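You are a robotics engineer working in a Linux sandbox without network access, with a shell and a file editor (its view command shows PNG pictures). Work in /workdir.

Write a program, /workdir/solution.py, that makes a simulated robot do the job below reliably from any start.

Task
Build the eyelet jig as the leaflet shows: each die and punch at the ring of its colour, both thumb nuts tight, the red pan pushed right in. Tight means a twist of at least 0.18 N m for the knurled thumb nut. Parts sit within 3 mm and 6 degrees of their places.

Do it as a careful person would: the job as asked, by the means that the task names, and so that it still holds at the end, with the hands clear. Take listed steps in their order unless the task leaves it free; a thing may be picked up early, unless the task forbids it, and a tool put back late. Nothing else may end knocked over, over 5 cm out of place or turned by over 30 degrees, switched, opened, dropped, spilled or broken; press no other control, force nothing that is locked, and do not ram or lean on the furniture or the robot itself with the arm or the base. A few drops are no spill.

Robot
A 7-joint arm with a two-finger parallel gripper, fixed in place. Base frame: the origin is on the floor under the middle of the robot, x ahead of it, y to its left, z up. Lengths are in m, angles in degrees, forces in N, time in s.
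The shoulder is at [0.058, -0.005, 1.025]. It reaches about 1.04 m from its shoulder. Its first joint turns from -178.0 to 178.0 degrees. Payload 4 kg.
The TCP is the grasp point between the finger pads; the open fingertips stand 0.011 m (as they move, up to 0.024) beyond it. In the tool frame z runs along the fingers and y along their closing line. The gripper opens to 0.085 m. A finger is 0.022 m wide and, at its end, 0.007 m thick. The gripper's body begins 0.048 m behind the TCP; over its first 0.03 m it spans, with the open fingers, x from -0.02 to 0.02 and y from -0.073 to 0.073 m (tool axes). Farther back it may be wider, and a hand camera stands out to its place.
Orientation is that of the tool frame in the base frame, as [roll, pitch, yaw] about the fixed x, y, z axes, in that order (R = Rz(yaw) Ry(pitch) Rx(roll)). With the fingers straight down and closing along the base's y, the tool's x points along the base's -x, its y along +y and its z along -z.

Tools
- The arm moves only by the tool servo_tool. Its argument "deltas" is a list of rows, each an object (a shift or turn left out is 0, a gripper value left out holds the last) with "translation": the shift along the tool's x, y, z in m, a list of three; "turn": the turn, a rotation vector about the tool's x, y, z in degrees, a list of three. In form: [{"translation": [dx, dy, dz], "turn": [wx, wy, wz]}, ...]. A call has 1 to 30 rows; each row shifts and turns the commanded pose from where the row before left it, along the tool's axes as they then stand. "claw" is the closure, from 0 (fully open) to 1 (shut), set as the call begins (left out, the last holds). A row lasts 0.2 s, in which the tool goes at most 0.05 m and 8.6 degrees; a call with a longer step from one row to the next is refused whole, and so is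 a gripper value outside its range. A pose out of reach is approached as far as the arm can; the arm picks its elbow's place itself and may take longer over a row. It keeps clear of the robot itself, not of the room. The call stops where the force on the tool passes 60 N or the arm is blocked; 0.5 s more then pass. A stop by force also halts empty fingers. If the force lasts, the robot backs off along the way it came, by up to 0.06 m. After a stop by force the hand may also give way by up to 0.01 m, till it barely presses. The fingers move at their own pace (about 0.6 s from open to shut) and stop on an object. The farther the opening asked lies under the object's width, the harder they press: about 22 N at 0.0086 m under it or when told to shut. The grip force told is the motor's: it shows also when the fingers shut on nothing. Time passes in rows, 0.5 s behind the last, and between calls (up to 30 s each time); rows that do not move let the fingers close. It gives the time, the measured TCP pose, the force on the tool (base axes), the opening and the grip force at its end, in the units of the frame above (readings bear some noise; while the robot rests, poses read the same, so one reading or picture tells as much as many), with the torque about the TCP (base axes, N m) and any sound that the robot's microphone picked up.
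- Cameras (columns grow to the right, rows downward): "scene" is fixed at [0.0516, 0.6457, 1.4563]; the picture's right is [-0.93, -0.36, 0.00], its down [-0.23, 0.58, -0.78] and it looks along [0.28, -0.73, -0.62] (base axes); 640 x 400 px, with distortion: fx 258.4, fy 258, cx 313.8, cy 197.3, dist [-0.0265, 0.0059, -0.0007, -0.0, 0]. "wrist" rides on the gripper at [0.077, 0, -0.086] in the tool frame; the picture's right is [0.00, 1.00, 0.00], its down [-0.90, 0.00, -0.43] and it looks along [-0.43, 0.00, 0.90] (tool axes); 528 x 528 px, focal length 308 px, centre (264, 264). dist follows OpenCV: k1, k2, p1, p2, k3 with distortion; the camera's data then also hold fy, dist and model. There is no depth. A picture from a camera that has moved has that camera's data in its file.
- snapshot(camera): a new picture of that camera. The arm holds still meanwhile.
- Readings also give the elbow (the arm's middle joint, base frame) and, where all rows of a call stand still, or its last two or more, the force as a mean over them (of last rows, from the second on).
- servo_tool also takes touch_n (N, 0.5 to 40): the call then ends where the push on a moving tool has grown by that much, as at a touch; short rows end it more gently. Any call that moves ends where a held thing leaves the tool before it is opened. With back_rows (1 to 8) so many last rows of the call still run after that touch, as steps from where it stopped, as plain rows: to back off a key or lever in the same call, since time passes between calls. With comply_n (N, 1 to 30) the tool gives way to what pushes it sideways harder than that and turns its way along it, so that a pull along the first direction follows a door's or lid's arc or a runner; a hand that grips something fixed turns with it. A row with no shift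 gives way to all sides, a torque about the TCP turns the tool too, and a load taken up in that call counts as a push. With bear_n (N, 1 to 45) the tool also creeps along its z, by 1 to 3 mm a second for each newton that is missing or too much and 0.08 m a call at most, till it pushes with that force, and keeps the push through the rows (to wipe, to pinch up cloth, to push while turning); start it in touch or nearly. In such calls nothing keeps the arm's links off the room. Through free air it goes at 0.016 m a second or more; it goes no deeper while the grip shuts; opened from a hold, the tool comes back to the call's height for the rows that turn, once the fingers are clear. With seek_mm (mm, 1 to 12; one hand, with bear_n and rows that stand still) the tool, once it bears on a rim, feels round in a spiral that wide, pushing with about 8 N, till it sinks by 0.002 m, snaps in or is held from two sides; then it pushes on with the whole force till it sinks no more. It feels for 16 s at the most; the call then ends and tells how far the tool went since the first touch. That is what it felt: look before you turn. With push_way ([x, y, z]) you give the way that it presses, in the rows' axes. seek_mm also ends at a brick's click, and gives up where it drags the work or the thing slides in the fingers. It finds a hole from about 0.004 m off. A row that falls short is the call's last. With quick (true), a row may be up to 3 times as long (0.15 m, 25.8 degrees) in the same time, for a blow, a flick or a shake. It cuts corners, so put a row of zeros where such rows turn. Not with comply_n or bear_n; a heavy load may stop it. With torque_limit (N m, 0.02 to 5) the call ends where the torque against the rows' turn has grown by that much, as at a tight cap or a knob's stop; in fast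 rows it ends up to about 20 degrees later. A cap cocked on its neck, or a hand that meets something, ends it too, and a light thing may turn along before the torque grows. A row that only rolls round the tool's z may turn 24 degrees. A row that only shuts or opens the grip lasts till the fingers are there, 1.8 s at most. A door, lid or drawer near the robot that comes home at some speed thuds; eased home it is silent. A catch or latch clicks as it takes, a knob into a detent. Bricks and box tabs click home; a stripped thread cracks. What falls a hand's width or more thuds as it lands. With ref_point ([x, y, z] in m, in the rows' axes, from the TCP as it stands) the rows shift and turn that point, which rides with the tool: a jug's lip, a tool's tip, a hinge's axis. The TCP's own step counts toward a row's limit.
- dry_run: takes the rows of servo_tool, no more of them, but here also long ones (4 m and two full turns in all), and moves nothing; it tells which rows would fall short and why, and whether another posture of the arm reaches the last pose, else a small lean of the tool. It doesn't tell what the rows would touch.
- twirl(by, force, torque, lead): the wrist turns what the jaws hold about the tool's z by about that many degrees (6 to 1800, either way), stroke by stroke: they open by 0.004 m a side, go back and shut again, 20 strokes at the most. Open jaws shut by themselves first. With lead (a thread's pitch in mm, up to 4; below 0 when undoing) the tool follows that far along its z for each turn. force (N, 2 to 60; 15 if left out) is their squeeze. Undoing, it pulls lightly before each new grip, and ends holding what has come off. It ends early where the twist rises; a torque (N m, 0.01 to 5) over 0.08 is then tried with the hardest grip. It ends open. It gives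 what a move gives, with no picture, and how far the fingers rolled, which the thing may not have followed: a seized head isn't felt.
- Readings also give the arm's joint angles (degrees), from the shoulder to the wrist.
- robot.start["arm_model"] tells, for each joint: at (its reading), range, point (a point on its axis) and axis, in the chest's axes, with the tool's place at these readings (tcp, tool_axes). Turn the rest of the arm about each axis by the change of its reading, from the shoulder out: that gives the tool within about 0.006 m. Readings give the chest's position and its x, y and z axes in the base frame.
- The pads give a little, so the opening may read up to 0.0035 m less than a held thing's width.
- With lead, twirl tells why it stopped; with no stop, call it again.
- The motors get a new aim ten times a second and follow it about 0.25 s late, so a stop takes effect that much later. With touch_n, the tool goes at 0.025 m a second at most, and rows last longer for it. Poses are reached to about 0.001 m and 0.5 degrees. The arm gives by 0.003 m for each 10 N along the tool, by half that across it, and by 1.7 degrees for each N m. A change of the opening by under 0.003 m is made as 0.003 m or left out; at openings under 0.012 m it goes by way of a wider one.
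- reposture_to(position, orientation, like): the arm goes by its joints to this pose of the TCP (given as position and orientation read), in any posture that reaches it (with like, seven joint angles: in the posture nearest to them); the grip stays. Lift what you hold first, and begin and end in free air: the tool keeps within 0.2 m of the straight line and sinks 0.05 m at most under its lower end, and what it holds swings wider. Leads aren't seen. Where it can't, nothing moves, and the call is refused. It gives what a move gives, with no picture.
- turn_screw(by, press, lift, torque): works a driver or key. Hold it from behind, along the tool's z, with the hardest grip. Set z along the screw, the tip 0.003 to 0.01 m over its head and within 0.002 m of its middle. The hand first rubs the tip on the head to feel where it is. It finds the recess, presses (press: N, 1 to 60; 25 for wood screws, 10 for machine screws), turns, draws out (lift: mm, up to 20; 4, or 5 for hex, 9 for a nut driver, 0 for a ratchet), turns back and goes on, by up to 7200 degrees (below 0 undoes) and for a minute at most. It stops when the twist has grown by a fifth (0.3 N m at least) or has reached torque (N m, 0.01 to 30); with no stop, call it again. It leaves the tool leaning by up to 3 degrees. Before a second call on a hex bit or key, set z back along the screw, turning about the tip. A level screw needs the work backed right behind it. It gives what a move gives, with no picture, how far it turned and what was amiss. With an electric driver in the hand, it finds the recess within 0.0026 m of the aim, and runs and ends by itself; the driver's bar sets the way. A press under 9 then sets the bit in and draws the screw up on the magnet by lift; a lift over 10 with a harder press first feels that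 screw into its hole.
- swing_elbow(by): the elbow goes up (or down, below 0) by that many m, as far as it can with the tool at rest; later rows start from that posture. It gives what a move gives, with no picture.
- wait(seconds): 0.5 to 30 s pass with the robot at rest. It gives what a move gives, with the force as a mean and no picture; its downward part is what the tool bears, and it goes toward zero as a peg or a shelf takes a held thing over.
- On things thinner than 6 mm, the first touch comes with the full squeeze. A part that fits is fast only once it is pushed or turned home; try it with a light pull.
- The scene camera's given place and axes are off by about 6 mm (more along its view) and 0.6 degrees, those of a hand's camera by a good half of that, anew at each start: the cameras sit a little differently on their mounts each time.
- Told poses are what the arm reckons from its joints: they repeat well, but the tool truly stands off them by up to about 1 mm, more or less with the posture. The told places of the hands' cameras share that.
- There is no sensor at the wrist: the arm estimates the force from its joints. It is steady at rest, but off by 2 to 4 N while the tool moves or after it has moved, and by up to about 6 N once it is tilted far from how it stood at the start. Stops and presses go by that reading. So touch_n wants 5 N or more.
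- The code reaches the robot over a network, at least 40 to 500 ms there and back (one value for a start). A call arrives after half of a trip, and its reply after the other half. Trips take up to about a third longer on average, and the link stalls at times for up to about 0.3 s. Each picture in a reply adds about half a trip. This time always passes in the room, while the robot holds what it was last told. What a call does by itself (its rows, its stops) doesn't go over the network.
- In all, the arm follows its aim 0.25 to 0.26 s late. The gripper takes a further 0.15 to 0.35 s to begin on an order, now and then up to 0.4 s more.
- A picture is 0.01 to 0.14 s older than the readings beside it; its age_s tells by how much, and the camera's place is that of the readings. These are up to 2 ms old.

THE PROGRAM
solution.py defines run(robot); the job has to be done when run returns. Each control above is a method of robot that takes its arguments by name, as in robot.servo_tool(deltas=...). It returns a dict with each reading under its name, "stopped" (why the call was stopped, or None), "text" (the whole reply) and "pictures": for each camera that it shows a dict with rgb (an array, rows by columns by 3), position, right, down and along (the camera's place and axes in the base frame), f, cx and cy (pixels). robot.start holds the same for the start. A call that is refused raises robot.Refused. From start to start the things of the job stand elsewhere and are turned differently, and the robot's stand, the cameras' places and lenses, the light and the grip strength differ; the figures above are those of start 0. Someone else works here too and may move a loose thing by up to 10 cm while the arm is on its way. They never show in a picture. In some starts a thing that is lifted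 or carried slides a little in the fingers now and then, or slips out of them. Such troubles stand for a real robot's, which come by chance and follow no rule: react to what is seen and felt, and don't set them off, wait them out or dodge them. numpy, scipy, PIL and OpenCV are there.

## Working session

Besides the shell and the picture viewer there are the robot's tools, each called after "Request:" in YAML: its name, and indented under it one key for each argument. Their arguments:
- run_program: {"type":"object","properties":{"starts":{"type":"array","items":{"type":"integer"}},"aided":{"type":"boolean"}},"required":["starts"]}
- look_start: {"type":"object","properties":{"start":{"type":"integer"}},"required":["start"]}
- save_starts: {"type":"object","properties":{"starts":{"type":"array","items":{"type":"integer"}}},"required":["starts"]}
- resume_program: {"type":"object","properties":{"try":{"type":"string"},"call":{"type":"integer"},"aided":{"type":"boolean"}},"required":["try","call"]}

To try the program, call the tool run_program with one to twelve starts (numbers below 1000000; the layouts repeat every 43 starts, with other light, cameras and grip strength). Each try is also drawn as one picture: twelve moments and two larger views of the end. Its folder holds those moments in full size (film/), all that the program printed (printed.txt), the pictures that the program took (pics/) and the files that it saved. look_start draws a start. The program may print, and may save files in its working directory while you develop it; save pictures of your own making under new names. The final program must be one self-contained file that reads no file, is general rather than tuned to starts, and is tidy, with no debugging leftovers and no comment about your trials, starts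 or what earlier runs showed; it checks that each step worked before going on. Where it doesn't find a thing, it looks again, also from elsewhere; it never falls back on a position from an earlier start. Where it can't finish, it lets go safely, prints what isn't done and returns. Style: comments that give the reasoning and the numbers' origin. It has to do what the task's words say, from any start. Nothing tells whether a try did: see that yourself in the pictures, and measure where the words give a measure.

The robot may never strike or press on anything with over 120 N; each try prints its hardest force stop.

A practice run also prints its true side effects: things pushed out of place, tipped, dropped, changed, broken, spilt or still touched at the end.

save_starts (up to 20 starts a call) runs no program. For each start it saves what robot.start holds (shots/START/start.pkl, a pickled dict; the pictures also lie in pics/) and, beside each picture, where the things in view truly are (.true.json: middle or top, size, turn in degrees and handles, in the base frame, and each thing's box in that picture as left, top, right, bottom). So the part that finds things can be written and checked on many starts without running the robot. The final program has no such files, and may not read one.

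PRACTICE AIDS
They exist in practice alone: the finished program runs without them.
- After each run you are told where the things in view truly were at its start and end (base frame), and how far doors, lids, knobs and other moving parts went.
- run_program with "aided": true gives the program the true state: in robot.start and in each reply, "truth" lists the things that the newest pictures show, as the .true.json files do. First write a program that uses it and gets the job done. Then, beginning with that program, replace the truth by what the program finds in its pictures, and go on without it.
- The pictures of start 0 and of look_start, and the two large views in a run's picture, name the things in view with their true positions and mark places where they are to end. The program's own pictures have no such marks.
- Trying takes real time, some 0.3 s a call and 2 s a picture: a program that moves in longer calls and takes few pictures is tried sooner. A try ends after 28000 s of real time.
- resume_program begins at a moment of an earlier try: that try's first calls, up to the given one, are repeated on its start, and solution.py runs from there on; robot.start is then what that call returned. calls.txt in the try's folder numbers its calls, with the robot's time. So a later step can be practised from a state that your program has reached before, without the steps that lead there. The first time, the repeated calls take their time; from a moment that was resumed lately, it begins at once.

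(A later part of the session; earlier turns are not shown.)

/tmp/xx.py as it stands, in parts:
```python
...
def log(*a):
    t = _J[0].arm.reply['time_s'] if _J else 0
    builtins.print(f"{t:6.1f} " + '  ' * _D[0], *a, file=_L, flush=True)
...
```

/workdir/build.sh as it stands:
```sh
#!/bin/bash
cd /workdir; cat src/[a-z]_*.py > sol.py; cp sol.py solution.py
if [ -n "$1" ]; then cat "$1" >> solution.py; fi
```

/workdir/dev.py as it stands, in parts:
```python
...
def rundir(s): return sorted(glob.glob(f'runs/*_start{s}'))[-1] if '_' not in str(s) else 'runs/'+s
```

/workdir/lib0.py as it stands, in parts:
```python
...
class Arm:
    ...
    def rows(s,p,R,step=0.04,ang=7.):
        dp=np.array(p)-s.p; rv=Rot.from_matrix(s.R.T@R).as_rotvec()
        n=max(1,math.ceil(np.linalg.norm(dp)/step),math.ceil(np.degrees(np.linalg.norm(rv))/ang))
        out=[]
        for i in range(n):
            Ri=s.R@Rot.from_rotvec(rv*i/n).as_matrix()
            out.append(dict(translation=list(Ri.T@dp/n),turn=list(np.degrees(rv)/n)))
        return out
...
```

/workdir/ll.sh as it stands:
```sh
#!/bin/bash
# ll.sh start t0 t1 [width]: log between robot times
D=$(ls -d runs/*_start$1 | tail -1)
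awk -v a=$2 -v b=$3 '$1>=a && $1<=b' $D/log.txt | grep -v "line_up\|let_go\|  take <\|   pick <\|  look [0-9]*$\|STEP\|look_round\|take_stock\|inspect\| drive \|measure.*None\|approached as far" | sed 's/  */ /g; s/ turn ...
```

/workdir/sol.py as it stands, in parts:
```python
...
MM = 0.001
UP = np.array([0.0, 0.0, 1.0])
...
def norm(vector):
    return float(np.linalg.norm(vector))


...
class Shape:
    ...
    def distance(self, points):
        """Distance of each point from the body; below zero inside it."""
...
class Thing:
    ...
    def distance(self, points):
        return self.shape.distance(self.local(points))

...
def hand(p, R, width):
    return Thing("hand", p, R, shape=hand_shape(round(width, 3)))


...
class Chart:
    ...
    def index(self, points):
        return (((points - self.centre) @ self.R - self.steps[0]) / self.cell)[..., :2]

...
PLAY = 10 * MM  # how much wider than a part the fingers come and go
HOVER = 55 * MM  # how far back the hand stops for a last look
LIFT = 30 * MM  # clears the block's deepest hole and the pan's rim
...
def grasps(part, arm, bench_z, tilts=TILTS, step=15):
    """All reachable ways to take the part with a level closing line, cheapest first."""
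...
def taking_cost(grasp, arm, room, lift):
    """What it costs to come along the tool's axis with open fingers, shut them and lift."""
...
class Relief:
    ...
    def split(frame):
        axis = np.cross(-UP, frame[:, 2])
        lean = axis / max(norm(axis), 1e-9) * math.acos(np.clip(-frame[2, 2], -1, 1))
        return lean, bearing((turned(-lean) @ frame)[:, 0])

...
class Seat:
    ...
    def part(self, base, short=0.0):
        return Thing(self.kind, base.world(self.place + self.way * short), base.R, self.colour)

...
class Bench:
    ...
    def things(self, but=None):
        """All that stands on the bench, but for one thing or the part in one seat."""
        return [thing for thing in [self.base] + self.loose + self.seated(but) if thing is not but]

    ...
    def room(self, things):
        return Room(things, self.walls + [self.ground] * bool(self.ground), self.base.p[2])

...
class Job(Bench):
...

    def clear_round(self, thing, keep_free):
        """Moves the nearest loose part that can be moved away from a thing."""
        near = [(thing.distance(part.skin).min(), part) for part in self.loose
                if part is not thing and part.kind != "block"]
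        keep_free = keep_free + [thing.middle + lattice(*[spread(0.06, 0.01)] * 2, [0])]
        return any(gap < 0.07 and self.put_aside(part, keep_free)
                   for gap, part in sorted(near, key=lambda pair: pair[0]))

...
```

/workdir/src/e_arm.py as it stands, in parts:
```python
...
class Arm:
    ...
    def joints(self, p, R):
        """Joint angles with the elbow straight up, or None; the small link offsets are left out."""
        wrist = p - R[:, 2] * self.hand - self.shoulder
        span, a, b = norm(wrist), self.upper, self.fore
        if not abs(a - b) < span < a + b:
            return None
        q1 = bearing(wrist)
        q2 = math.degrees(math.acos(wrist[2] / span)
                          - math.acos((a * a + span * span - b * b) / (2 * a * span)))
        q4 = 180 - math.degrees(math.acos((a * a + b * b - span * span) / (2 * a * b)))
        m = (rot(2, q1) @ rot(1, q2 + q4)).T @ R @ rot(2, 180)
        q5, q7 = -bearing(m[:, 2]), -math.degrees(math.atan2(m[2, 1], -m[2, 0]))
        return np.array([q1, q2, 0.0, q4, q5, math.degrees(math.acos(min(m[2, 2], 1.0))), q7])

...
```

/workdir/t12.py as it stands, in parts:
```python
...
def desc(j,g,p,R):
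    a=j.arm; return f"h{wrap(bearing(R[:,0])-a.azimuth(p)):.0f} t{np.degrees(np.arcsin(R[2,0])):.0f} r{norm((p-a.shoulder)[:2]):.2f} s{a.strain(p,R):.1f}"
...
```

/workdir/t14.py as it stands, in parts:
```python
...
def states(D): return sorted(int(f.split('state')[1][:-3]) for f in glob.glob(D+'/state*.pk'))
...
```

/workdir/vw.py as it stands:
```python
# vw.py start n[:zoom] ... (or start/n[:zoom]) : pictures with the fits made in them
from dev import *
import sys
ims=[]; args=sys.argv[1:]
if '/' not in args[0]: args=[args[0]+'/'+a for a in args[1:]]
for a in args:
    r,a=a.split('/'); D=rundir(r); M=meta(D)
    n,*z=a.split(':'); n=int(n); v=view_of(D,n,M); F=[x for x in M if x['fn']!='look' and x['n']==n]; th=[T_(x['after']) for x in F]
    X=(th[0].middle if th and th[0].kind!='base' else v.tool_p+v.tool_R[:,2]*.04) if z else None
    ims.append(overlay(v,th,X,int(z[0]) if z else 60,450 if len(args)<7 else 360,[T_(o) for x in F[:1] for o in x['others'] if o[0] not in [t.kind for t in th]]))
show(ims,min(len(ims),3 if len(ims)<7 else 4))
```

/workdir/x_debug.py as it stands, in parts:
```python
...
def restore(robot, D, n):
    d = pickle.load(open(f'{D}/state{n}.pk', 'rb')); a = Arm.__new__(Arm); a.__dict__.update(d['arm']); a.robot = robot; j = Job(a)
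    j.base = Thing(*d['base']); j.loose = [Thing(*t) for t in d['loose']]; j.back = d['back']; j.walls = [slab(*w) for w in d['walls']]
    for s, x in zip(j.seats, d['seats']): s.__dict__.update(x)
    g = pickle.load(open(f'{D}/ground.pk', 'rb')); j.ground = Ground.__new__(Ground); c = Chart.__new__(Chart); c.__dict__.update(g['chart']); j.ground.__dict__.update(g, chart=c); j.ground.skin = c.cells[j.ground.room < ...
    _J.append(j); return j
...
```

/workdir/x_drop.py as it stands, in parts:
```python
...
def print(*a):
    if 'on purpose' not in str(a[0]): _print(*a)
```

Request:
run_program:
  starts: [130,132,133,138,143,144,148,152]
  aided: true

```text
start 130: the program ran to its end; ended at 1735 s after 748 calls; force stops 0; side effects: none; picture: runs/025_start130/film.png
truly, at the start (base frame, m): eyelet jig base middle [0.56, 0.2, 0.787], turned -90.0 degrees; slug pan middle [0.442, 0.29, 0.747], turned -92.0 degrees; brass die middle [0.472, 0.368, 0.75], turned 153.0 degrees; brass punch middle [0.641, 0.399, 0.773], turned 116.0 degrees; black die middle [0.548, 0.451, 0.75], turned -109.0 degrees; black punch middle [0.598, 0.35, 0.778], turned -90.0 degrees; guide bridge middle [0.55, -0.051, 0.748], turned 179.0 degrees; spacer tube middle [0.481, 0.197, 0.755], turned -123.0 degrees; spacer tube middle [0.428, 0.168, 0.755], turned 93.0 degrees; knurled thumb nut middle [0.609, 0.036, 0.747], turned 28.0 degrees; knurled thumb nut middle [0.538, 0.031, 0.747], turned 108.0 degrees; punch block middle [0.572, 0.375, 0.752], turned -90.0 degrees; eyelet jig leaflet middle [0.756, 0.2, 0.88], turned -90.0 degrees; small pocket template middle [0.507, 0.58, 0.752], turned -165.0 degrees; large pocket template middle [0.427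, 0.58, 0.752], turned 10.0 degrees; cuff template middle [0.587, 0.58, 0.752], turned -82.0 degrees
truly, at the end (base frame, m): eyelet jig base middle [0.56, 0.2, 0.787], turned -90.0 degrees; slug pan middle [0.555, 0.199, 0.753], turned -90.0 degrees; brass die middle [0.573, 0.219, 0.775], turned 138.0 degrees; brass punch middle [0.571, 0.219, 0.819], turned -149.0 degrees; black die middle [0.572, 0.181, 0.775], turned -146.0 degrees; black punch middle [0.572, 0.18, 0.819], turned -105.0 degrees; guide bridge middle [0.572, 0.2, 0.814], turned -90.0 degrees; spacer tube middle [0.572, 0.134, 0.791], turned 85.0 degrees; spacer tube middle [0.572, 0.267, 0.791], turned 99.0 degrees; knurled thumb nut middle [0.572, 0.266, 0.829], turned 17.0 degrees; knurled thumb nut middle [0.572, 0.134, 0.829], turned 99.0 degrees; eyelet jig leaflet middle [0.756, 0.2, 0.88], turned -90.0 degrees; punch block middle [0.572, 0.375, 0.752], turned -90.0 degrees; tension disc middle [0.501, -0.13, 0.761], turned 90.0 degrees; tension disc middle [0.553, -0.13, 0.761], turned 90.0 degrees; tension disc middle [0.449, -0.13, 0.761], turned 90.0 degrees
drop pan
Setback: the pan does not go in
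Setback: the pan is not where it was
drop spacer
Setback: stopped in row 24: the held thing left the tool
drop bridge
drop brass punch
The jig is built.
cpu 121 t 1734.9 looks 136 done 10

start 132: the program ran to its end; ended at 1144 s after 444 calls; force stops 0; side effects: ej nut1 on the floor; picture: runs/025_start132/film.png
truly, at the start (base frame, m): eyelet jig base middle [0.66, 0.1, 0.787], turned -90.0 degrees; slug pan middle [0.531, 0.121, 0.747], turned -21.0 degrees; brass die middle [0.58, 0.242, 0.75], turned -40.0 degrees; brass punch middle [0.692, 0.311, 0.778], turned -92.0 degrees; black die middle [0.608, 0.31, 0.75], turned -126.0 degrees; black punch middle [0.743, 0.154, 0.773], turned 29.0 degrees; guide bridge middle [0.561, -0.052, 0.748], turned -78.0 degrees; spacer tube middle [0.457, -0.003, 0.755], turned 161.0 degrees; spacer tube middle [0.713, -0.062, 0.755], turned 75.0 degrees; knurled thumb nut middle [0.739, 0.037, 0.747], turned -90.0 degrees; knurled thumb nut middle [0.671, -0.101, 0.747], turned -79.0 degrees; red collar template middle [0.446, 0.479, 0.752], turned -65.0 degrees; large pocket template middle [0.527, 0.48, 0.752], turned 10.0 degrees
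truly, at the end (base frame, m): eyelet jig base middle [0.66, 0.1, 0.787], turned -90.0 degrees; slug pan middle [0.654, 0.101, 0.753], turned -90.0 degrees; brass die middle [0.672, 0.119, 0.775], turned -55.0 degrees; brass punch middle [0.692, 0.311, 0.778], turned -92.0 degrees; black die middle [0.672, 0.082, 0.775], turned -156.0 degrees; black punch middle [0.743, 0.154, 0.773], turned 29.0 degrees; guide bridge middle [0.672, 0.1, 0.814], turned -90.0 degrees; spacer tube middle [0.672, 0.034, 0.791], turned -170.0 degrees; spacer tube middle [0.672, 0.167, 0.791], turned -8.0 degrees; knurled thumb nut middle [0.672, 0.166, 0.829], turned -128.0 degrees; knurled thumb nut middle [0.378, -0.158, 0.007], turned -101.0 degrees; eyelet jig leaflet middle [0.856, 0.1, 0.88], turned -90.0 degrees; tension disc middle [0.549, -0.23, 0.761], turned 90.0 degrees; tension disc middle [0.705, -0.23, 0.761], turned 90.0 degrees; disc peg board middle [0.627, -0.255, 0.753], turned -90.0 degrees; punch block middle [0.665, 0.287, 0.752], turned -92.0 degrees
drop pan
drop spacer
drop spacer
Setback: the spacer has moved
drop nut
Setback: the nut can't be gripped
Setback: the nut can't be gripped
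Setback: the nut can't be gripped
Setback: the nut can't be gripped
Setback: the nut can't be gripped
Setback: the nut can't be gripped
Not done: steel nut, brass punch, black punch
cpu 1005 t 1144.3 looks 96 done 7

start 133: the program ran to its end; ended at 1022 s after 511 calls; force stops 0; side effects: none; picture: runs/025_start133/film.png
truly, at the start (base frame, m): eyelet jig base middle [0.666, 0.138, 0.787], turned 130.0 degrees; slug pan middle [0.506, 0.251, 0.747], turned 18.0 degrees; brass die middle [0.534, 0.331, 0.75], turned 155.0 degrees; brass punch middle [0.682, 0.34, 0.778], turned -78.0 degrees; black die middle [0.538, 0.373, 0.75], turned -142.0 degrees; black punch middle [0.692, 0.291, 0.778], turned -78.0 degrees; guide bridge middle [0.509, 0.06, 0.748], turned 86.0 degrees; spacer tube middle [0.785, -0.093, 0.755], turned -26.0 degrees; spacer tube middle [0.634, 0.005, 0.755], turned -138.0 degrees; knurled thumb nut middle [0.558, -0.068, 0.747], turned 85.0 degrees; knurled thumb nut middle [0.714, -0.015, 0.747], turned 48.0 degrees; tension disc middle [0.549, -0.18, 0.761], turned 90.0 degrees; tension disc middle [0.601, -0.18, 0.761], turned 90.0 degrees; tension disc middle [0.549, -0.23, 0.758], turned 90.0 degrees; tension disc middle [0.653, -0.18, 0.761], turned 90.0 degrees; tension disc middle [0.601, -0.23, 0.758], turned 90.0 degrees
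truly, at the end (base frame, m): eyelet jig base middle [0.636, 0.137, 0.787], turned 131.0 degrees; slug pan middle [0.64, 0.14, 0.753], turned 131.0 degrees; brass die middle [0.638, 0.115, 0.775], turned 164.0 degrees; brass punch middle [0.682, 0.34, 0.778], turned -78.0 degrees; black die middle [0.614, 0.143, 0.775], turned -23.0 degrees; black punch middle [0.692, 0.291, 0.778], turned -78.0 degrees; guide bridge middle [0.626, 0.129, 0.814], turned 131.0 degrees; spacer tube middle [0.583, 0.179, 0.791], turned -45.0 degrees; spacer tube middle [0.67, 0.078, 0.791], turned -127.0 degrees; knurled thumb nut middle [0.558, -0.068, 0.747], turned 85.0 degrees; knurled thumb nut middle [0.639, -0.14, 0.747], turned 107.0 degrees; eyelet jig leaflet middle [0.856, 0.15, 0.88], turned -90.0 degrees; tension disc middle [0.601, -0.18, 0.761], turned 90.0 degrees; tension disc middle [0.549, -0.18, 0.761], turned 90.0 degrees; tension disc middle [0.653, -0.18, 0.761], turned 90.0 degrees; punch block middle [0.662, 0.31, 0.752], turned -78.0 degrees
drop pan
Setback: the fingers missed the black die
drop brass die
drop black die
drop spacer
drop nut
Setback: the nut can't be gripped
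Setback: the nut can't be gripped
Setback: the nut can't be gripped
Setback: the nut can't be gripped
Setback: the nut can't be gripped
Setback: the nut can't be gripped
Not done: steel nut, steel nut, brass punch, black punch
cpu 2710 t 1022.3 looks 114 done 6

start 138: the program ran to its end; ended at 992 s after 535 calls; force stops 0; side effects: none; picture: runs/025_start138/film.png
truly, at the start (base frame, m): eyelet jig base middle [0.633, 0.037, 0.787], turned -87.0 degrees; slug pan middle [0.486, 0.126, 0.747], turned -18.0 degrees; brass die middle [0.519, 0.206, 0.75], turned -132.0 degrees; brass punch middle [0.677, 0.278, 0.773], turned -26.0 degrees; black die middle [0.529, 0.293, 0.75], turned -83.0 degrees; black punch middle [0.667, 0.177, 0.773], turned 31.0 degrees; guide bridge middle [0.477, -0.07, 0.748], turned -61.0 degrees; spacer tube middle [0.658, -0.091, 0.755], turned 83.0 degrees; spacer tube middle [0.676, -0.146, 0.755], turned -138.0 degrees; knurled thumb nut middle [0.574, -0.115, 0.747], turned 176.0 degrees; knurled thumb nut middle [0.569, -0.18, 0.747], turned -149.0 degrees; large pocket template middle [0.477, 0.43, 0.752], turned 10.0 degrees; punch block middle [0.62, 0.235, 0.752], turned -91.0 degrees; red collar template middle [0.396, 0.429, 0.752], turned -65.0 degrees; small pocket template middle [0.557, 0.43, 0.752], turned -165.0 degrees; cuff template middle [0.637, 0.43, 0.752], turned -82.0 degrees
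truly, at the end (base frame, m): eyelet jig base middle [0.582, 0.056, 0.787], turned -98.0 degrees; slug pan middle [0.576, 0.058, 0.753], turned -98.0 degrees; brass die middle [0.596, 0.073, 0.775], turned -161.0 degrees; brass punch middle [0.677, 0.278, 0.773], turned -26.0 degrees; black die middle [0.591, 0.036, 0.775], turned -125.0 degrees; black punch middle [0.667, 0.177, 0.773], turned 31.0 degrees; guide bridge middle [0.477, -0.07, 0.748], turned -61.0 degrees; spacer tube middle [0.645, -0.146, 0.749], turned 113.0 degrees; spacer tube middle [0.603, 0.119, 0.791], turned -103.0 degrees; knurled thumb nut middle [0.574, -0.115, 0.747], turned 176.0 degrees; knurled thumb nut middle [0.569, -0.18, 0.747], turned -149.0 degrees; tension disc middle [0.655, -0.28, 0.761], turned 90.0 degrees; tension disc middle [0.603, -0.28, 0.761], turned 90.0 degrees; tension disc middle [0.655, -0.33, 0.758], turned 90.0 degrees; disc peg board middle [0.577, -0.305, 0.753], turned -90.0 degrees; tension disc middle [0.603, -0.33, 0.758], turned 90.0 degrees
drop pan
Setback: the pan has turned in the fingers
Setback: the pan is not where it was
drop black die
drop brass die
drop spacer
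Setback: stopped in row 13: the held thing left the tool
Setback: stopped in row 6: the held thing left the tool
Setback: stopped in row 9: the held thing left the tool
Not done: steel spacer, steel bridge, steel nut, steel nut, brass punch, black punch
cpu 117 t 991.5 looks 114 done 4

start 143: the program crashed; ended at 464 s after 242 calls; force stops 0; side effects: ej pan is still touched; picture: runs/025_start143/film.png
truly, at the start (base frame, m): eyelet jig base middle [0.61, 0.05, 0.787], turned -90.0 degrees; slug pan middle [0.484, 0.231, 0.747], turned 36.0 degrees; brass die middle [0.509, 0.286, 0.75], turned 67.0 degrees; brass punch middle [0.654, 0.274, 0.773], turned 25.0 degrees; black die middle [0.605, 0.296, 0.75], turned 71.0 degrees; black punch middle [0.626, 0.199, 0.778], turned -91.0 degrees; guide bridge middle [0.445, -0.103, 0.748], turned -92.0 degrees; spacer tube middle [0.462, 0.036, 0.755], turned 175.0 degrees; spacer tube middle [0.607, -0.102, 0.755], turned -100.0 degrees; knurled thumb nut middle [0.523, -0.025, 0.747], turned -120.0 degrees; knurled thumb nut middle [0.636, -0.168, 0.747], turned -13.0 degrees; punch block middle [0.6, 0.225, 0.752], turned -91.0 degrees; large pocket template middle [0.477, 0.43, 0.752], turned 10.0 degrees; red collar template middle [0.396, 0.429, 0.752], turned -65.0 degrees; small pocket template middle [0.557, 0.43, 0.752], turned -165.0 degrees; cuff template middle [0.637, 0.43, 0.752], turned -82.0 degrees
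truly, at the end (base frame, m): eyelet jig base middle [0.61, 0.05, 0.787], turned -90.0 degrees; slug pan middle [0.536, 0.053, 0.812], turned -90.0 degrees; brass die middle [0.509, 0.286, 0.75], turned 67.0 degrees; brass punch middle [0.654, 0.274, 0.773], turned 25.0 degrees; black die middle [0.605, 0.296, 0.75], turned 71.0 degrees; black punch middle [0.626, 0.199, 0.778], turned -91.0 degrees; guide bridge middle [0.445, -0.103, 0.748], turned -92.0 degrees; spacer tube middle [0.462, 0.036, 0.755], turned 175.0 degrees; knurled thumb nut middle [0.523, -0.025, 0.747], turned -120.0 degrees; punch block middle [0.6, 0.225, 0.752], turned -91.0 degrees; eyelet jig leaflet middle [0.801, 0.041, 0.88], turned -90.0 degrees; tension disc middle [0.499, -0.28, 0.761], turned 90.0 degrees; tension disc middle [0.551, -0.28, 0.761], turned 90.0 degrees; tension disc middle [0.603, -0.28, 0.761], turned 90.0 degrees; disc peg board middle [0.577, -0.305, 0.753], turned -90.0 degrees; small pocket template middle [0.557, 0.43, 0.752], turned -165.0 degrees
drop pan
Setback: the pan has turned in the fingers
Setback: the pan does not go in
cpu 49 t 463.9 looks 43 done 0
Traceback (most recent call last):
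  File "solution.py", line 2262, in run
    try: _run(robot)
         ~~~~^^^^^^^
  File "solution.py", line 2161, in run
    job.set_down()
    ~~~~~~~~~~~~^^
  File "solution.py", line 2190, in g
    r = f(self, *a, **k)
  File "solution.py", line 2114, in set_down
    goal = next(goals, self.origin)
  File "solution.py", line 2113, in <genexpr>
    if placing_cost(grasp, goal, arm, room) < np.inf)
       ~~~~~~~~~~~~^^^^^^^^^^^^^^^^^^^^^^^^
  File "solution.py", line 1114, in placing_cost
    lean = math.degrees(math.acos(min(-R[2, 2], 1.0)))
                        ~~~~~~~~~^^^^^^^^^^^^^^^^^^^^
ValueError: math domain error

start 144: the program ran to its end; ended at 1426 s after 616 calls; force stops 0; side effects: none; picture: runs/025_start144/film.png
truly, at the start (base frame, m): eyelet jig base middle [0.56, 0.2, 0.787], turned -90.0 degrees; slug pan middle [0.432, 0.231, 0.747], turned -71.0 degrees; brass die middle [0.497, 0.343, 0.75], turned 71.0 degrees; brass punch middle [0.598, 0.4, 0.778], turned -90.0 degrees; black die middle [0.508, 0.394, 0.75], turned 19.0 degrees; black punch middle [0.64, 0.343, 0.773], turned -18.0 degrees; guide bridge middle [0.437, 0.061, 0.748], turned -76.0 degrees; spacer tube middle [0.428, 0.314, 0.755], turned -109.0 degrees; spacer tube middle [0.37, 0.083, 0.755], turned 78.0 degrees; knurled thumb nut middle [0.528, 0.06, 0.747], turned 19.0 degrees; knurled thumb nut middle [0.524, 0.006, 0.747], turned -77.0 degrees; red collar template middle [0.347, 0.579, 0.752], turned -65.0 degrees; punch block middle [0.572, 0.375, 0.752], turned -90.0 degrees; large pocket template middle [0.427, 0.58, 0.752], turned 10.0 degrees; small pocket template middle [0.507, 0.58, 0.752], turned -165.0 degrees
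truly, at the end (base frame, m): eyelet jig base middle [0.56, 0.2, 0.787], turned -90.0 degrees; slug pan middle [0.554, 0.2, 0.753], turned -90.0 degrees; brass die middle [0.572, 0.22, 0.775], turned 36.0 degrees; brass punch middle [0.598, 0.4, 0.778], turned -90.0 degrees; black die middle [0.572, 0.182, 0.775], turned 180.0 degrees; black punch middle [0.64, 0.343, 0.773], turned -18.0 degrees; guide bridge middle [0.572, 0.2, 0.814], turned -90.0 degrees; spacer tube middle [0.572, 0.267, 0.791], turned -124.0 degrees; spacer tube middle [0.572, 0.135, 0.791], turned 78.0 degrees; knurled thumb nut middle [0.666, 0.251, 0.751], turned -96.0 degrees; knurled thumb nut middle [0.572, 0.266, 0.829], turned -119.0 degrees; eyelet jig leaflet middle [0.757, 0.2, 0.88], turned -90.0 degrees; punch block middle [0.572, 0.375, 0.752], turned -90.0 degrees; small pocket template middle [0.507, 0.58, 0.752], turned -165.0 degrees; tension disc middle [0.501, -0.13, 0.761], turned 90.0 degrees; cuff template middle [0.587, 0.58, 0.752], turned -82.0 degrees
drop black die
drop brass die
Setback: the black die has moved
drop nut
Setback: the nut has moved
Setback: the nut has moved
Setback: the nut is not where it was
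Setback: the nut has moved
Setback: the nut can't be gripped
Setback: the nut can't be gripped
Setback: the nut can't be gripped
Setback: the nut can't be gripped
Setback: the nut can't be gripped
Setback: the nut can't be gripped
Setback: the nut can't be gripped
Setback: the nut can't be gripped
Setback: the nut can't be gripped
Not done: steel nut, brass punch, black punch
cpu 297 t 1425.6 looks 144 done 7

start 148: the program ran to its end; ended at 1464 s after 560 calls; force stops 0; side effects: none; picture: runs/025_start148/film.png
truly, at the start (base frame, m): eyelet jig base middle [0.56, 0.2, 0.787], turned -90.0 degrees; slug pan middle [0.38, 0.18, 0.747], turned -125.0 degrees; brass die middle [0.532, 0.323, 0.75], turned 30.0 degrees; brass punch middle [0.582, 0.412, 0.778], turned -84.0 degrees; black die middle [0.478, 0.442, 0.75], turned -54.0 degrees; black punch middle [0.639, 0.361, 0.773], turned 51.0 degrees; guide bridge middle [0.419, 0.025, 0.748], turned 70.0 degrees; spacer tube middle [0.672, -0.061, 0.755], turned -29.0 degrees; spacer tube middle [0.478, 0.173, 0.755], turned -1.0 degrees; knurled thumb nut middle [0.505, 0.083, 0.747], turned -60.0 degrees; knurled thumb nut middle [0.636, 0.079, 0.747], turned -29.0 degrees; tension disc middle [0.449, -0.13, 0.761], turned 90.0 degrees; tension disc middle [0.501, -0.13, 0.761], turned 90.0 degrees; tension disc middle [0.553, -0.13, 0.761], turned 90.0 degrees; tension disc middle [0.449, -0.18, 0.758], turned 90.0 degrees; tension disc middle [0.501, -0.18, 0.758], turned 90.0 degrees
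truly, at the end (base frame, m): eyelet jig base middle [0.56, 0.2, 0.787], turned -90.0 degrees; slug pan middle [0.554, 0.201, 0.753], turned -90.0 degrees; brass die middle [0.572, 0.22, 0.775], turned 123.0 degrees; brass punch middle [0.582, 0.412, 0.778], turned -84.0 degrees; black die middle [0.572, 0.182, 0.775], turned -84.0 degrees; black punch middle [0.639, 0.361, 0.773], turned 51.0 degrees; guide bridge middle [0.572, 0.2, 0.814], turned 90.0 degrees; spacer tube middle [0.572, 0.266, 0.791], turned 30.0 degrees; spacer tube middle [0.572, 0.134, 0.791], turned 5.0 degrees; knurled thumb nut middle [0.572, 0.266, 0.829], turned -66.0 degrees; knurled thumb nut middle [0.551, 0.247, 0.783], turned -29.0 degrees; eyelet jig leaflet middle [0.756, 0.2, 0.88], turned -90.0 degrees; punch block middle [0.559, 0.384, 0.752], turned -84.0 degrees; small pocket template middle [0.507, 0.58, 0.752], turned -165.0 degrees; tension disc middle [0.501, -0.13, 0.761], turned 90.0 degrees; cuff template middle [0.587, 0.58, 0.752], turned -82.0 degrees
drop brass die
drop spacer
drop spacer
drop nut
Setback: the nut can't be gripped
Setback: the nut can't be gripped
Setback: the nut can't be gripped
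Setback: the nut can't be gripped
Setback: the nut can't be gripped
Setback: the nut can't be gripped
Setback: the nut can't be gripped
Setback: the nut can't be gripped
Setback: the nut can't be gripped
Not done: steel nut, brass punch, black punch
cpu 1649 t 1463.9 looks 121 done 7

start 152: the program ran to its end; ended at 562 s after 290 calls; force stops 0; side effects: none; picture: runs/025_start152/film.png
truly, at the start (base frame, m): eyelet jig base middle [0.71, 0.2, 0.787], turned -90.0 degrees; slug pan middle [0.578, 0.234, 0.747], turned -116.0 degrees; brass die middle [0.656, 0.357, 0.75], turned 125.0 degrees; brass punch middle [0.738, 0.427, 0.773], turned 40.0 degrees; black die middle [0.649, 0.415, 0.75], turned 114.0 degrees; black punch middle [0.76, 0.328, 0.778], turned -89.0 degrees; guide bridge middle [0.644, 0.002, 0.748], turned -178.0 degrees; spacer tube middle [0.574, 0.125, 0.755], turned 44.0 degrees; spacer tube middle [0.633, 0.134, 0.755], turned 157.0 degrees; knurled thumb nut middle [0.604, 0.079, 0.747], turned -11.0 degrees; knurled thumb nut middle [0.713, -0.076, 0.747], turned 99.0 degrees; tension disc middle [0.599, -0.13, 0.761], turned 90.0 degrees; tension disc middle [0.651, -0.13, 0.761], turned 90.0 degrees; tension disc middle [0.599, -0.18, 0.758], turned 90.0 degrees; tension disc middle [0.703, -0.13, 0.761], turned 90.0 degrees; tension disc middle [0.651, -0.18, 0.758], turned 90.0 degrees
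truly, at the end (base frame, m): eyelet jig base middle [0.649, 0.213, 0.787], turned -71.0 degrees; slug pan middle [0.644, 0.212, 0.753], turned -71.0 degrees; brass die middle [0.611, -0.269, 0.75], turned 9.0 degrees; brass punch middle [0.738, 0.427, 0.773], turned 40.0 degrees; black die middle [0.784, 0.302, 0.751], turned 135.0 degrees; black punch middle [0.571, 0.342, 0.773], turned -74.0 degrees; guide bridge middle [0.644, 0.002, 0.748], turned -178.0 degrees; spacer tube middle [0.574, 0.125, 0.755], turned 44.0 degrees; spacer tube middle [0.633, 0.134, 0.755], turned 157.0 degrees; knurled thumb nut middle [0.604, 0.079, 0.747], turned -11.0 degrees; knurled thumb nut middle [0.713, -0.076, 0.747], turned 99.0 degrees; tension disc middle [0.599, -0.18, 0.758], turned 90.0 degrees; tension disc middle [0.651, -0.18, 0.758], turned 90.0 degrees; tension disc middle [0.703, -0.18, 0.758], turned 90.0 degrees; tension disc middle [0.599, -0.13, 0.761], turned 90.0 degrees; tension disc middle [0.651, -0.13, 0.761], turned 90.0 degrees
drop black die
drop brass die
Setback: something is under the brass die
Not done: brass die, black die, steel spacer, steel spacer, steel bridge, steel nut, steel nut, brass punch, black punch
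cpu 93 t 562.1 looks 67 done 1
```

```bash
cd /workdir; sed -i 's/math.acos(min(-R\[2, 2\], 1.0))/math.acos(np.clip(-R[2, 2], -1, 1))/' src/f_plan.py; sed -i 's/math.acos(min(m\[2, 2\], 1.0))/math.acos(np.clip(m[2, 2], -1, 1))/' src/e_arm.py; grep -n "acos" src/*.py | cut -c1-140
cat > dl.sh <<'EOF'
#!/bin/bash
# dl.sh start kind [t0 t1]: compact story of one kind of part
D=$(ls -d runs/*_start$1 | tail -1)
awk -v a=${3:-0} -v b=${4:-99999} '$1>=a && $1<=b' $D/log.txt | python3 -c "
import sys,re
k='$2'; last=''; n=0
for l in sys.stdin:
    l=re.sub(r' +',' ',l.strip()).replace('[ ','[').replace(' ]',']'); t,_,r=l.partition(' ')
    if r.startswith('look ') : n=r[5:]; continue
    if 'missing' in r: r='stock '+' '.join(x for x in re.findall(r'<[^>]*>',r) if k in x)+' '+re.sub(r\"[()',]\",'',r[r.index('missing'):])
    elif not (k in r or 'PRINT' in r or 'slide' in r or r.startswith('-> w') or 'rel[' in r) or r.startswith(('line_up','take ','pick ','inspect','drive','clear_round')) or ('measure' in r and 'None' in r): continue
    r=re.sub(r' turn\[-?0\. -?0\. -?0\.\]','',r); r=re.sub(r'Goal<[^>]*>','',r); r=re.sub(r'(\d)\.\d\b',r'\1',r) if r.startswith(('stock','fit_in','put_','DROP')) else r
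    if r!=last: print(t,'v%s'%n,r[:170])
    last=r
"
EOF
chmod +x dl.sh; ./dl.sh 133 nut 560 1030 | head -20; ./dl.sh 132 nut 560 1200 | tail -12
```

```text
src/a_base.py:118:                    a = math.atan2(eye[1] - y, eye[0] - x) + side * math.acos(radius / away)
src/a_base.py:208:        return math.degrees(math.acos(np.clip(self.R[2, 2], -1, 1)))
src/e_arm.py:44:        q2 = math.degrees(math.acos(wrist[2] / span)
src/e_arm.py:45:                          - math.acos((a * a + span * span - b * b) / (2 * a * span)))
src/e_arm.py:46:        q4 = 180 - math.degrees(math.acos((a * a + b * b - span * span) / (2 * a * b)))
src/e_arm.py:49:        return np.array([q1, q2, 0.0, q4, q5, math.degrees(math.acos(np.clip(m[2, 2], -1, 1))), q7])
src/f_plan.py:128:    lean = math.degrees(math.acos(np.clip(-R[2, 2], -1, 1)))
src/f_plan.py:206:        lean = axis / max(norm(axis), 1e-9) * math.acos(np.clip(-frame[2, 2], -1, 1))
575.7 v71 -> True rel[0.1 0.3 -0.2]
596.7 v73 -> w18.7 f34.4 held[-18.7 -0. 16.8]
634.4 v80 stock <nut [558 -67 739] y-0 t0> <nut [715 -15 739] y-0 t0> missing []
652.9 v81 -> w18.7 f34.3 held[-16.4 0. 31.4]
673.5 v83 -> True rel[0.6 0.1 0.9]
693.3 v85 -> w28.0 f34.6 held[0.1 0. 26.8]
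708.4 v87 -> True rel[-0.4 -0.1 1.]
711.9 v88 fit_in <nut [715 -15 739] y-0 t0> G(h-90 t0 held[0. 0. 26])  [steel nut -66]
717.1 v89 fit nut 0.72 d[-0.2 0.1 -0.]
726.7 v89 -> w25.5 f34.5 held[-0.3 0. 26.3]
726.7 v90 fit nut 0.69 d[-0.5 -0.2 0.]
731.8 v90 DROP <nut [656 67 851] y9 t0> rel [-67 18 111]
758.1 v94 stock <nut [558 -67 739] y-0 t0> <nut [558 -66 759.] y-0 t180> missing []
758.1 v94 put_aside <nut [558 -67 739] y-0 t0>
758.1 v94 put_aside <nut [558 -66 759.] y-0 t180> .
758.1 v94 put_aside <nut [558 -66 759.] y-0 t180>
758.1 v94 put_aside <nut [558 -67 739] y-0 t0> .
758.1 v94 PRINT Setback: the nut can't be gripped
804.7 v98 stock <nut [558 -67 739] y-0 t0> <nut [558 -66 759.] y-0 t180> missing []
804.7 v98 put_aside <nut [558 -67 739] y-0 t0>
964.7 v84 put_aside <nut [668 78 792] y0 t180>
964.7 v84 PRINT Setback: the nut can't be gripped
1014.6 v88 stock <nut [668 78 792] y0 t180> <nut [672 167 821] y-90 t0> missing []
1014.6 v88 put_aside <nut [668 78 792] y0 t180>
1014.6 v88 PRINT Setback: the nut can't be gripped
1063.8 v92 stock <nut [668 78 792] y0 t180> <nut [672 167 821] y-90 t0> missing []
1063.8 v92 put_aside <nut [668 78 792] y0 t180>
1063.8 v92 PRINT Setback: the nut can't be gripped
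1112.8 v96 stock <nut [668 78 792] y0 t180> <nut [672 167 821] y-90 t0> missing []
1112.8 v96 put_aside <nut [668 78 792] y0 t180>
1112.8 v96 PRINT Setback: the nut can't be gripped
1144.3 v96 PRINT Not done: steel nut, brass punch, black punch
```

```bash
cd /workdir && ./dl.sh 144 nut 500 1430 | grep -v "can't be\|put_aside" | tail -24 | uniq -f2; echo; ./dl.sh 148 nut 900 1464 | grep -A3 DROP; echo; ./dl.sh 152 die 300 600 | tail -22
```

```text
762.2 v90 -> w25.5 f32.9 held[-8.6 0. 28.4]
762.2 v91 fit nut 0.25 d[-2.5 -0. 0.]
766.1 v91 PRINT Setback: the nut has moved
788.0 v95 stock <nut [525 6 739] y0 t0> missing [nut steel]
818.8 v105 stock <nut [525 5 739] y0 t0> <nut [555 -182 739] y0 t0> missing []
818.8 v105 fit_in <nut [525 5 739] y0 t0> G(h-90 t0 held[0. 0. 26])  [steel nut -66]
856.8 v106 fit nut 0.67 d[0.2 0.8 -0.]
866.3 v106 -> w26.0 f32.7 held[-0.4 0. 26.5]
866.3 v107 fit nut 0.69 d[-0.3 0. 0.]
874.4 v108 fit_held nut 0.37 d[-0.1 0.2 -0.6]
875.9 v109 fit_held nut 0.43 d[0.8 0. -0.7]
882.0 v109 -> True rel[0.4 -0.4 7.2]
885.6 v110 fasten [steel nut -66]
901.0 v111 -> w25.5 f32.3 held[-0.1 0. 26.7]
901.0 v111 screw_down [steel nut -66]
1148.3 v116 stock <nut [555 -182 739] y0 t0> <nut [573 265 821] y-90 t0> missing []
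1425.6 v144 PRINT Not done: steel nut, brass punch, black punch


382.6 v51 stock <black die [792 310 751] y-44 t91> <brass die [723 242. 761.] y0 t180> missing []
382.6 v51 put_aside <black die [792 310 751] y-44 t91>
403.4 v52 -> w19.6 f40.6 held[-20.1 -0. 63.9]
425.3 v55 put_aside <black die [792 310 751] y-44 t91>
425.3 v55 put_aside <brass die [723 242. 761.] y0 t180> .
434.4 v56 fit brass die 0.72 d[0.2 0. -0.]
442.5 v56 -> w22.0 f40.7 held[0.1 0. 4.3]
442.5 v57 fit brass die 0.56 d[-0.3 0.9 -0.]
444.4 v57 put_down 
449.6 v58 fit_held brass die 0.67 d[-0.8 -0.6 0.7]
462.1 v59 fit brass die 0.74 d[0.8 -0.3 -0.]
484.2 v63 stock <black die [792 310 751] y-44 t91> <brass die [677 76 761.] y0 t180> missing []
484.2 v63 put_aside <black die [792 310 751] y-44 t91>
484.2 v63 put_aside <brass die [677 76 761.] y0 t180>
501.1 v64 fit brass die 0.78 d[-0.6 -0.1 -0.7]
509.0 v64 -> w21.6 f40.9 held[3.2 -0. 11.8]
509.0 v65 fit brass die 0.78 d[0. 0.3 0.]
510.7 v65 put_down 
520.9 v66 fit_held brass die 0.70 d[-0.5 0.3 -0.] turn[-0. 4.9 0.]
525.0 v67 fit_held brass die 0.71 d[-0.1 -0.1 0.1]
534.8 v67 PRINT Setback: something is under the brass die
562.1 v67 PRINT Not done: brass die, black die, steel spacer, steel spacer, steel bridge, steel nut, steel nut, brass punch, black punch
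```

```bash
cd /workdir && ./ll.sh 152 382 565 190 | grep -v "fit base\|-> <base" | grep -v "put_aside\|recover" | tail -22 | cut -c1-210;  ./dl.sh 148 nut 0 1464 | grep -A2 "DROP <nut"; ./dl.sh 144 nut 500 765 | grep -v "put_aside" | head -16; python3 vw.py 152/51:2 152/53 144/116 148/121
```

```text
 405.5 put_down Goal<black punch [571.8 342.2 740.3] y90 t0>
 412.6 fit_held black punch 0.63 d[0.1 0.4 -0.4]
 421.6 ! [569. 343.1 807.3] F [-0.1, 0.4, 1.2] ['TOUCH
 425.3 fit black punch 0.72 d[0.1 0.5 0.]
 425.3 clear_round <black die [792.1 310.2 751.6] y-44 t91> .
 434.4 fit brass die 0.72 d[0.2 0. -0.]
 442.5 -> w22.0 f40.7 held[0.1 0. 4.3]
 442.5 fit brass die 0.56 d[-0.3 0.9 -0.]
 444.4 put_down Goal<brass die [675.9 76.6 761.] y45 t180>
 449.6 fit_held brass die 0.67 d[-0.8 -0.6 0.7]
 462.1 fit brass die 0.74 d[0.8 -0.3 -0.]
 484.2 clear_round <black die [792.1 310.2 751.6] y-44 t91> .
 501.1 fit brass die 0.78 d[-0.6 -0.1 -0.7]
 509.0 -> w21.6 f40.9 held[3.2 -0. 11.8]
 509.0 fit brass die 0.78 d[0. 0.3 0.]
 510.7 put_down Goal<brass die [608.1 -260.8 757.6] y15 t105>
 520.9 fit_held brass die 0.70 d[-0.5 0.3 -0.] turn[-0. 4.9 0.]
 525.0 fit_held brass die 0.71 d[-0.1 -0.1 0.1]
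 533.9 ! [607. -257.6 778.3] F [-1.5, -1.3, 0.3] ['TOUCH
 534.8 PRINT Setback: something is under the brass die
 538.6 set_down
 562.1 PRINT Not done: brass die, black die, steel spacer, steel spacer, steel bridge, steel nut, steel nut, brass punch, black punch
726.5 v79 DROP <nut [536 207 840] y74 t0> rel [-7 -35 100]
750.8 v83 stock <nut [505 82 739] y1 t0> <nut [551 247. 789] y-0 t180> missing []
750.8 v83 fit_in <nut [505 82 739] y1 t0> G(h-90 t0 held[0. 0. 26])  [steel nut -66]
522.3 v63 -> w28.1 f32.7 held[0.4 0. 26.2]
539.0 v65 -> True rel[0.2 0.5 -0.]
542.7 v66 fit_in <nut [528 59 739] y0 t0> G(h-90 t0 held[0. 0. 26])  [steel nut -66]
553.5 v67 fit nut 0.65 d[-0.2 0.4 0.]
563.4 v67 -> w24.8 f33.1 held[0.1 0. 26.4]
563.4 v68 fit nut 0.68 d[-0.1 0.3 0.]
570.6 v68 DROP <nut [572 265 851] y15 t0> rel [-66 -0 111]
595.9 v72 stock <nut [525 6 739] y0 t0> <nut [665 248 737] y-0 t0> missing []
595.9 v72 fit_in <nut [665 248 737] y-0 t0> G(h180 t0 held[-9. 0. 28])  [steel nut -66]
603.9 v73 fit nut 0.45 d[1.1 0.1 -0.]
612.2 v73 -> w25.5 f32.8 held[-9.3 0. 28.4]
612.2 v74 fit nut 0.22 d[-3. 1.9 -0.]
616.1 v74 PRINT Setback: the nut has moved
637.9 v78 stock <nut [525 6 739] y0 t0> <nut [666 250 739] y-0 t0> missing []
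637.9 v78 fit_in <nut [666 250 739] y-0 t0> G(h180 t0 held[-9. 0. 26])  [steel nut -66]
659.1 v79 fit nut 0.49 d[1.7 -0.4 -0.]
```

View /workdir/pics/m.png

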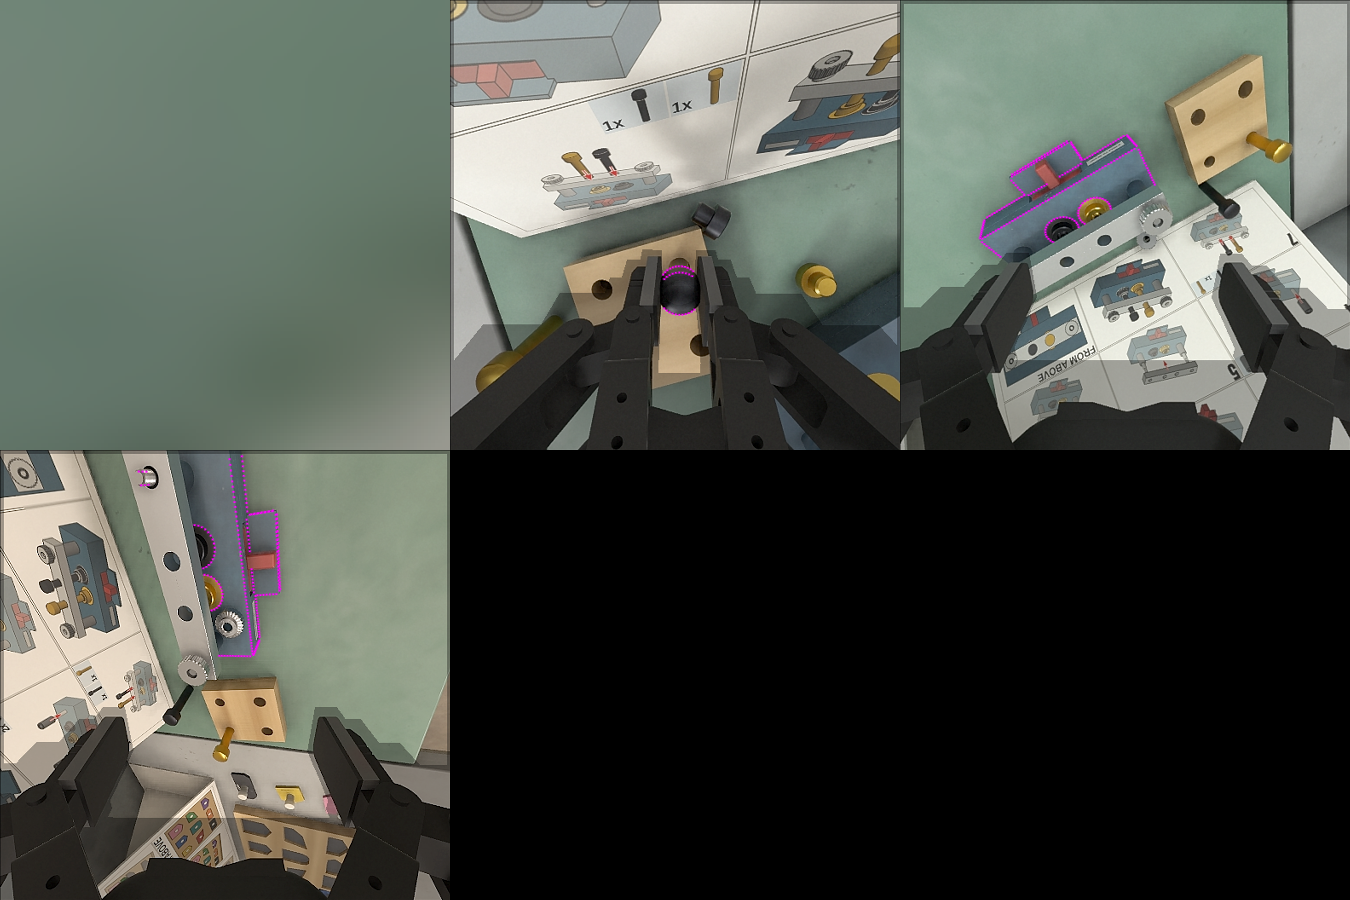

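```bash
cd /workdir && ./build.sh x_debug.py; cat > t21.py <<'EOF'
from t14 import *
import collections
def why(j,part,step=15):
    T=j.things(part); room=j.room(T); C=collections.Counter(); G=grasps(part,j.arm,j.base.p[2],step=step); rows=[]
    obs=[(getattr(f,'kind','ground'),f) for f in room.fixtures]
    for g in G:
        H=[hand(g.p-g.R[:,2]*HOVER*s,g.R,g.width+PLAY) for s in (0,.2,.5,1)]+[hand(g.p+UP*LIFT*s,g.R,g.width) for s in (0,.5,1)]
        d=[(min(f.distance(h.skin).min()-2*MM for h in H),n) for n,f in obs]+[(min(h.distance(t.skin).min() for h in H),str(t)) for t in T if norm(t.middle-part.middle)<.25]
        d.append((hand(g.p,g.R,g.width+PLAY).shape.distance(g.held.skin).min(),'self')); d.sort()
        rows.append((d[0][0],d[0][1],d[1][1],d[1][0],g))
    rows.sort(key=lambda r:-r[0]); print(part,len(G),'r',round(norm((part.p-j.arm.shoulder)[:2]),2))
    for d,n,n2,d2,g in rows[:4]: print(f"  gap{d*1000:.1f} {n}, {d2*1000:.1f} {n2}",desc(j,g,g.p,g.R),f"w{g.width*1000:.0f} c{g.cost:.1f} take{taking_cost(g,j.arm,room,LIFT):.1f}")
if __name__=='__main__':
  for a in sys.argv[1:]:
    s,i,kind=a.split('/'); D=rundir(s); j=restore(D,states(D)[int(i)])
    for p in j.loose:
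        if kind in str(p): why(j,p)
EOF
OMP_NUM_THREADS=1 python3 t21.py 148/-1/nut "152/-2/black die"; ./ll.sh 148 1150 1230 | head; ./ll.sh 138 700 1000 | grep -v "fit base\|-> <base\|recover" | tail -12
```

```text
nut 8108 r 0.54
  gap0.2 bridge, 0.9 base h153 t-10 r0.54 s0.0 w25 c7.9 takeinf
  gap0.2 bridge, 0.9 base h-27 t10 r0.54 s0.0 w25 c7.9 takeinf
  gap-0.5 base, 1.8 bridge h-27 t10 r0.53 s0.0 w25 c8.9 takeinf
  gap-0.5 base, 1.8 bridge h153 t-10 r0.53 s0.0 w25 c8.9 takeinf
black die 117 r 0.8
  gap0.6 block, 4.8 self h-67 t50 r0.79 s0.9 w21 c20.7 takeinf
  gap0.3 block, 4.8 self h-67 t50 r0.79 s0.9 w21 c20.0 takeinf
  gap-0.4 block, 4.1 leaflet h-67 t50 r0.79 s0.9 w21 c20.2 takeinf
  gap-0.4 block, 4.2 leaflet h-67 t50 r0.79 s0.9 w21 c18.4 takeinf
1190.0 fit base 0.72 d[0.1 0.2 0.1]
1190.0 -> <base [571.9 200.4 739.9] y-90 t0> <block [558.4 385.5 739.9] y6 t0> <black punch [639.5 361.1 739.9] y-0 t0> <brass punch [582.6 412.3 744.
1190.0 put_aside <nut [551.1 247.2 789.9] y-0 t180>
1190.0 clear_round <nut [551.1 247.2 789.9] y-0 t180> .
1190.0 PRINT Setback: the nut can't be gripped
1190.0 recover
 914.1 fit spacer 0.62 d[-0.3 -0.6 0.]
 915.9 put_down Goal<spacer [637.5 -198.8 749.5] y90 t90>
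 920.0 fit_held spacer 0.74 d[0.2 0.5 0.1]
 932.6 fit spacer 0.74 d[-0.1 -0.1 0.]
 957.5 put_aside <spacer [637.5 -199.3 750.] y90 t91>
 974.3 fit spacer 0.73 d[0. -0.1 0.] turn[-0. 0. 0.2]
 982.4 -> w18.8 f20.1 held[-18.9 -0. 16.4]
 982.4 fit spacer 0.57 d[-1.3 0.1 0.]
 984.1 put_down Goal<spacer [638.2 -122.2 749.5] y120 t90>
 986.4 ! [655.9 -126.6 784.6] F [1.2, -0.1, 0.2] ['stopped in row 9: the held thing left the tool; the commanded pose is now the measured one']
 986.4 PRINT Setback: stopped in row 9: the held thing left the tool
 991.5 PRINT Not done: steel spacer, steel bridge, steel nut, steel nut, brass punch, black punch
```

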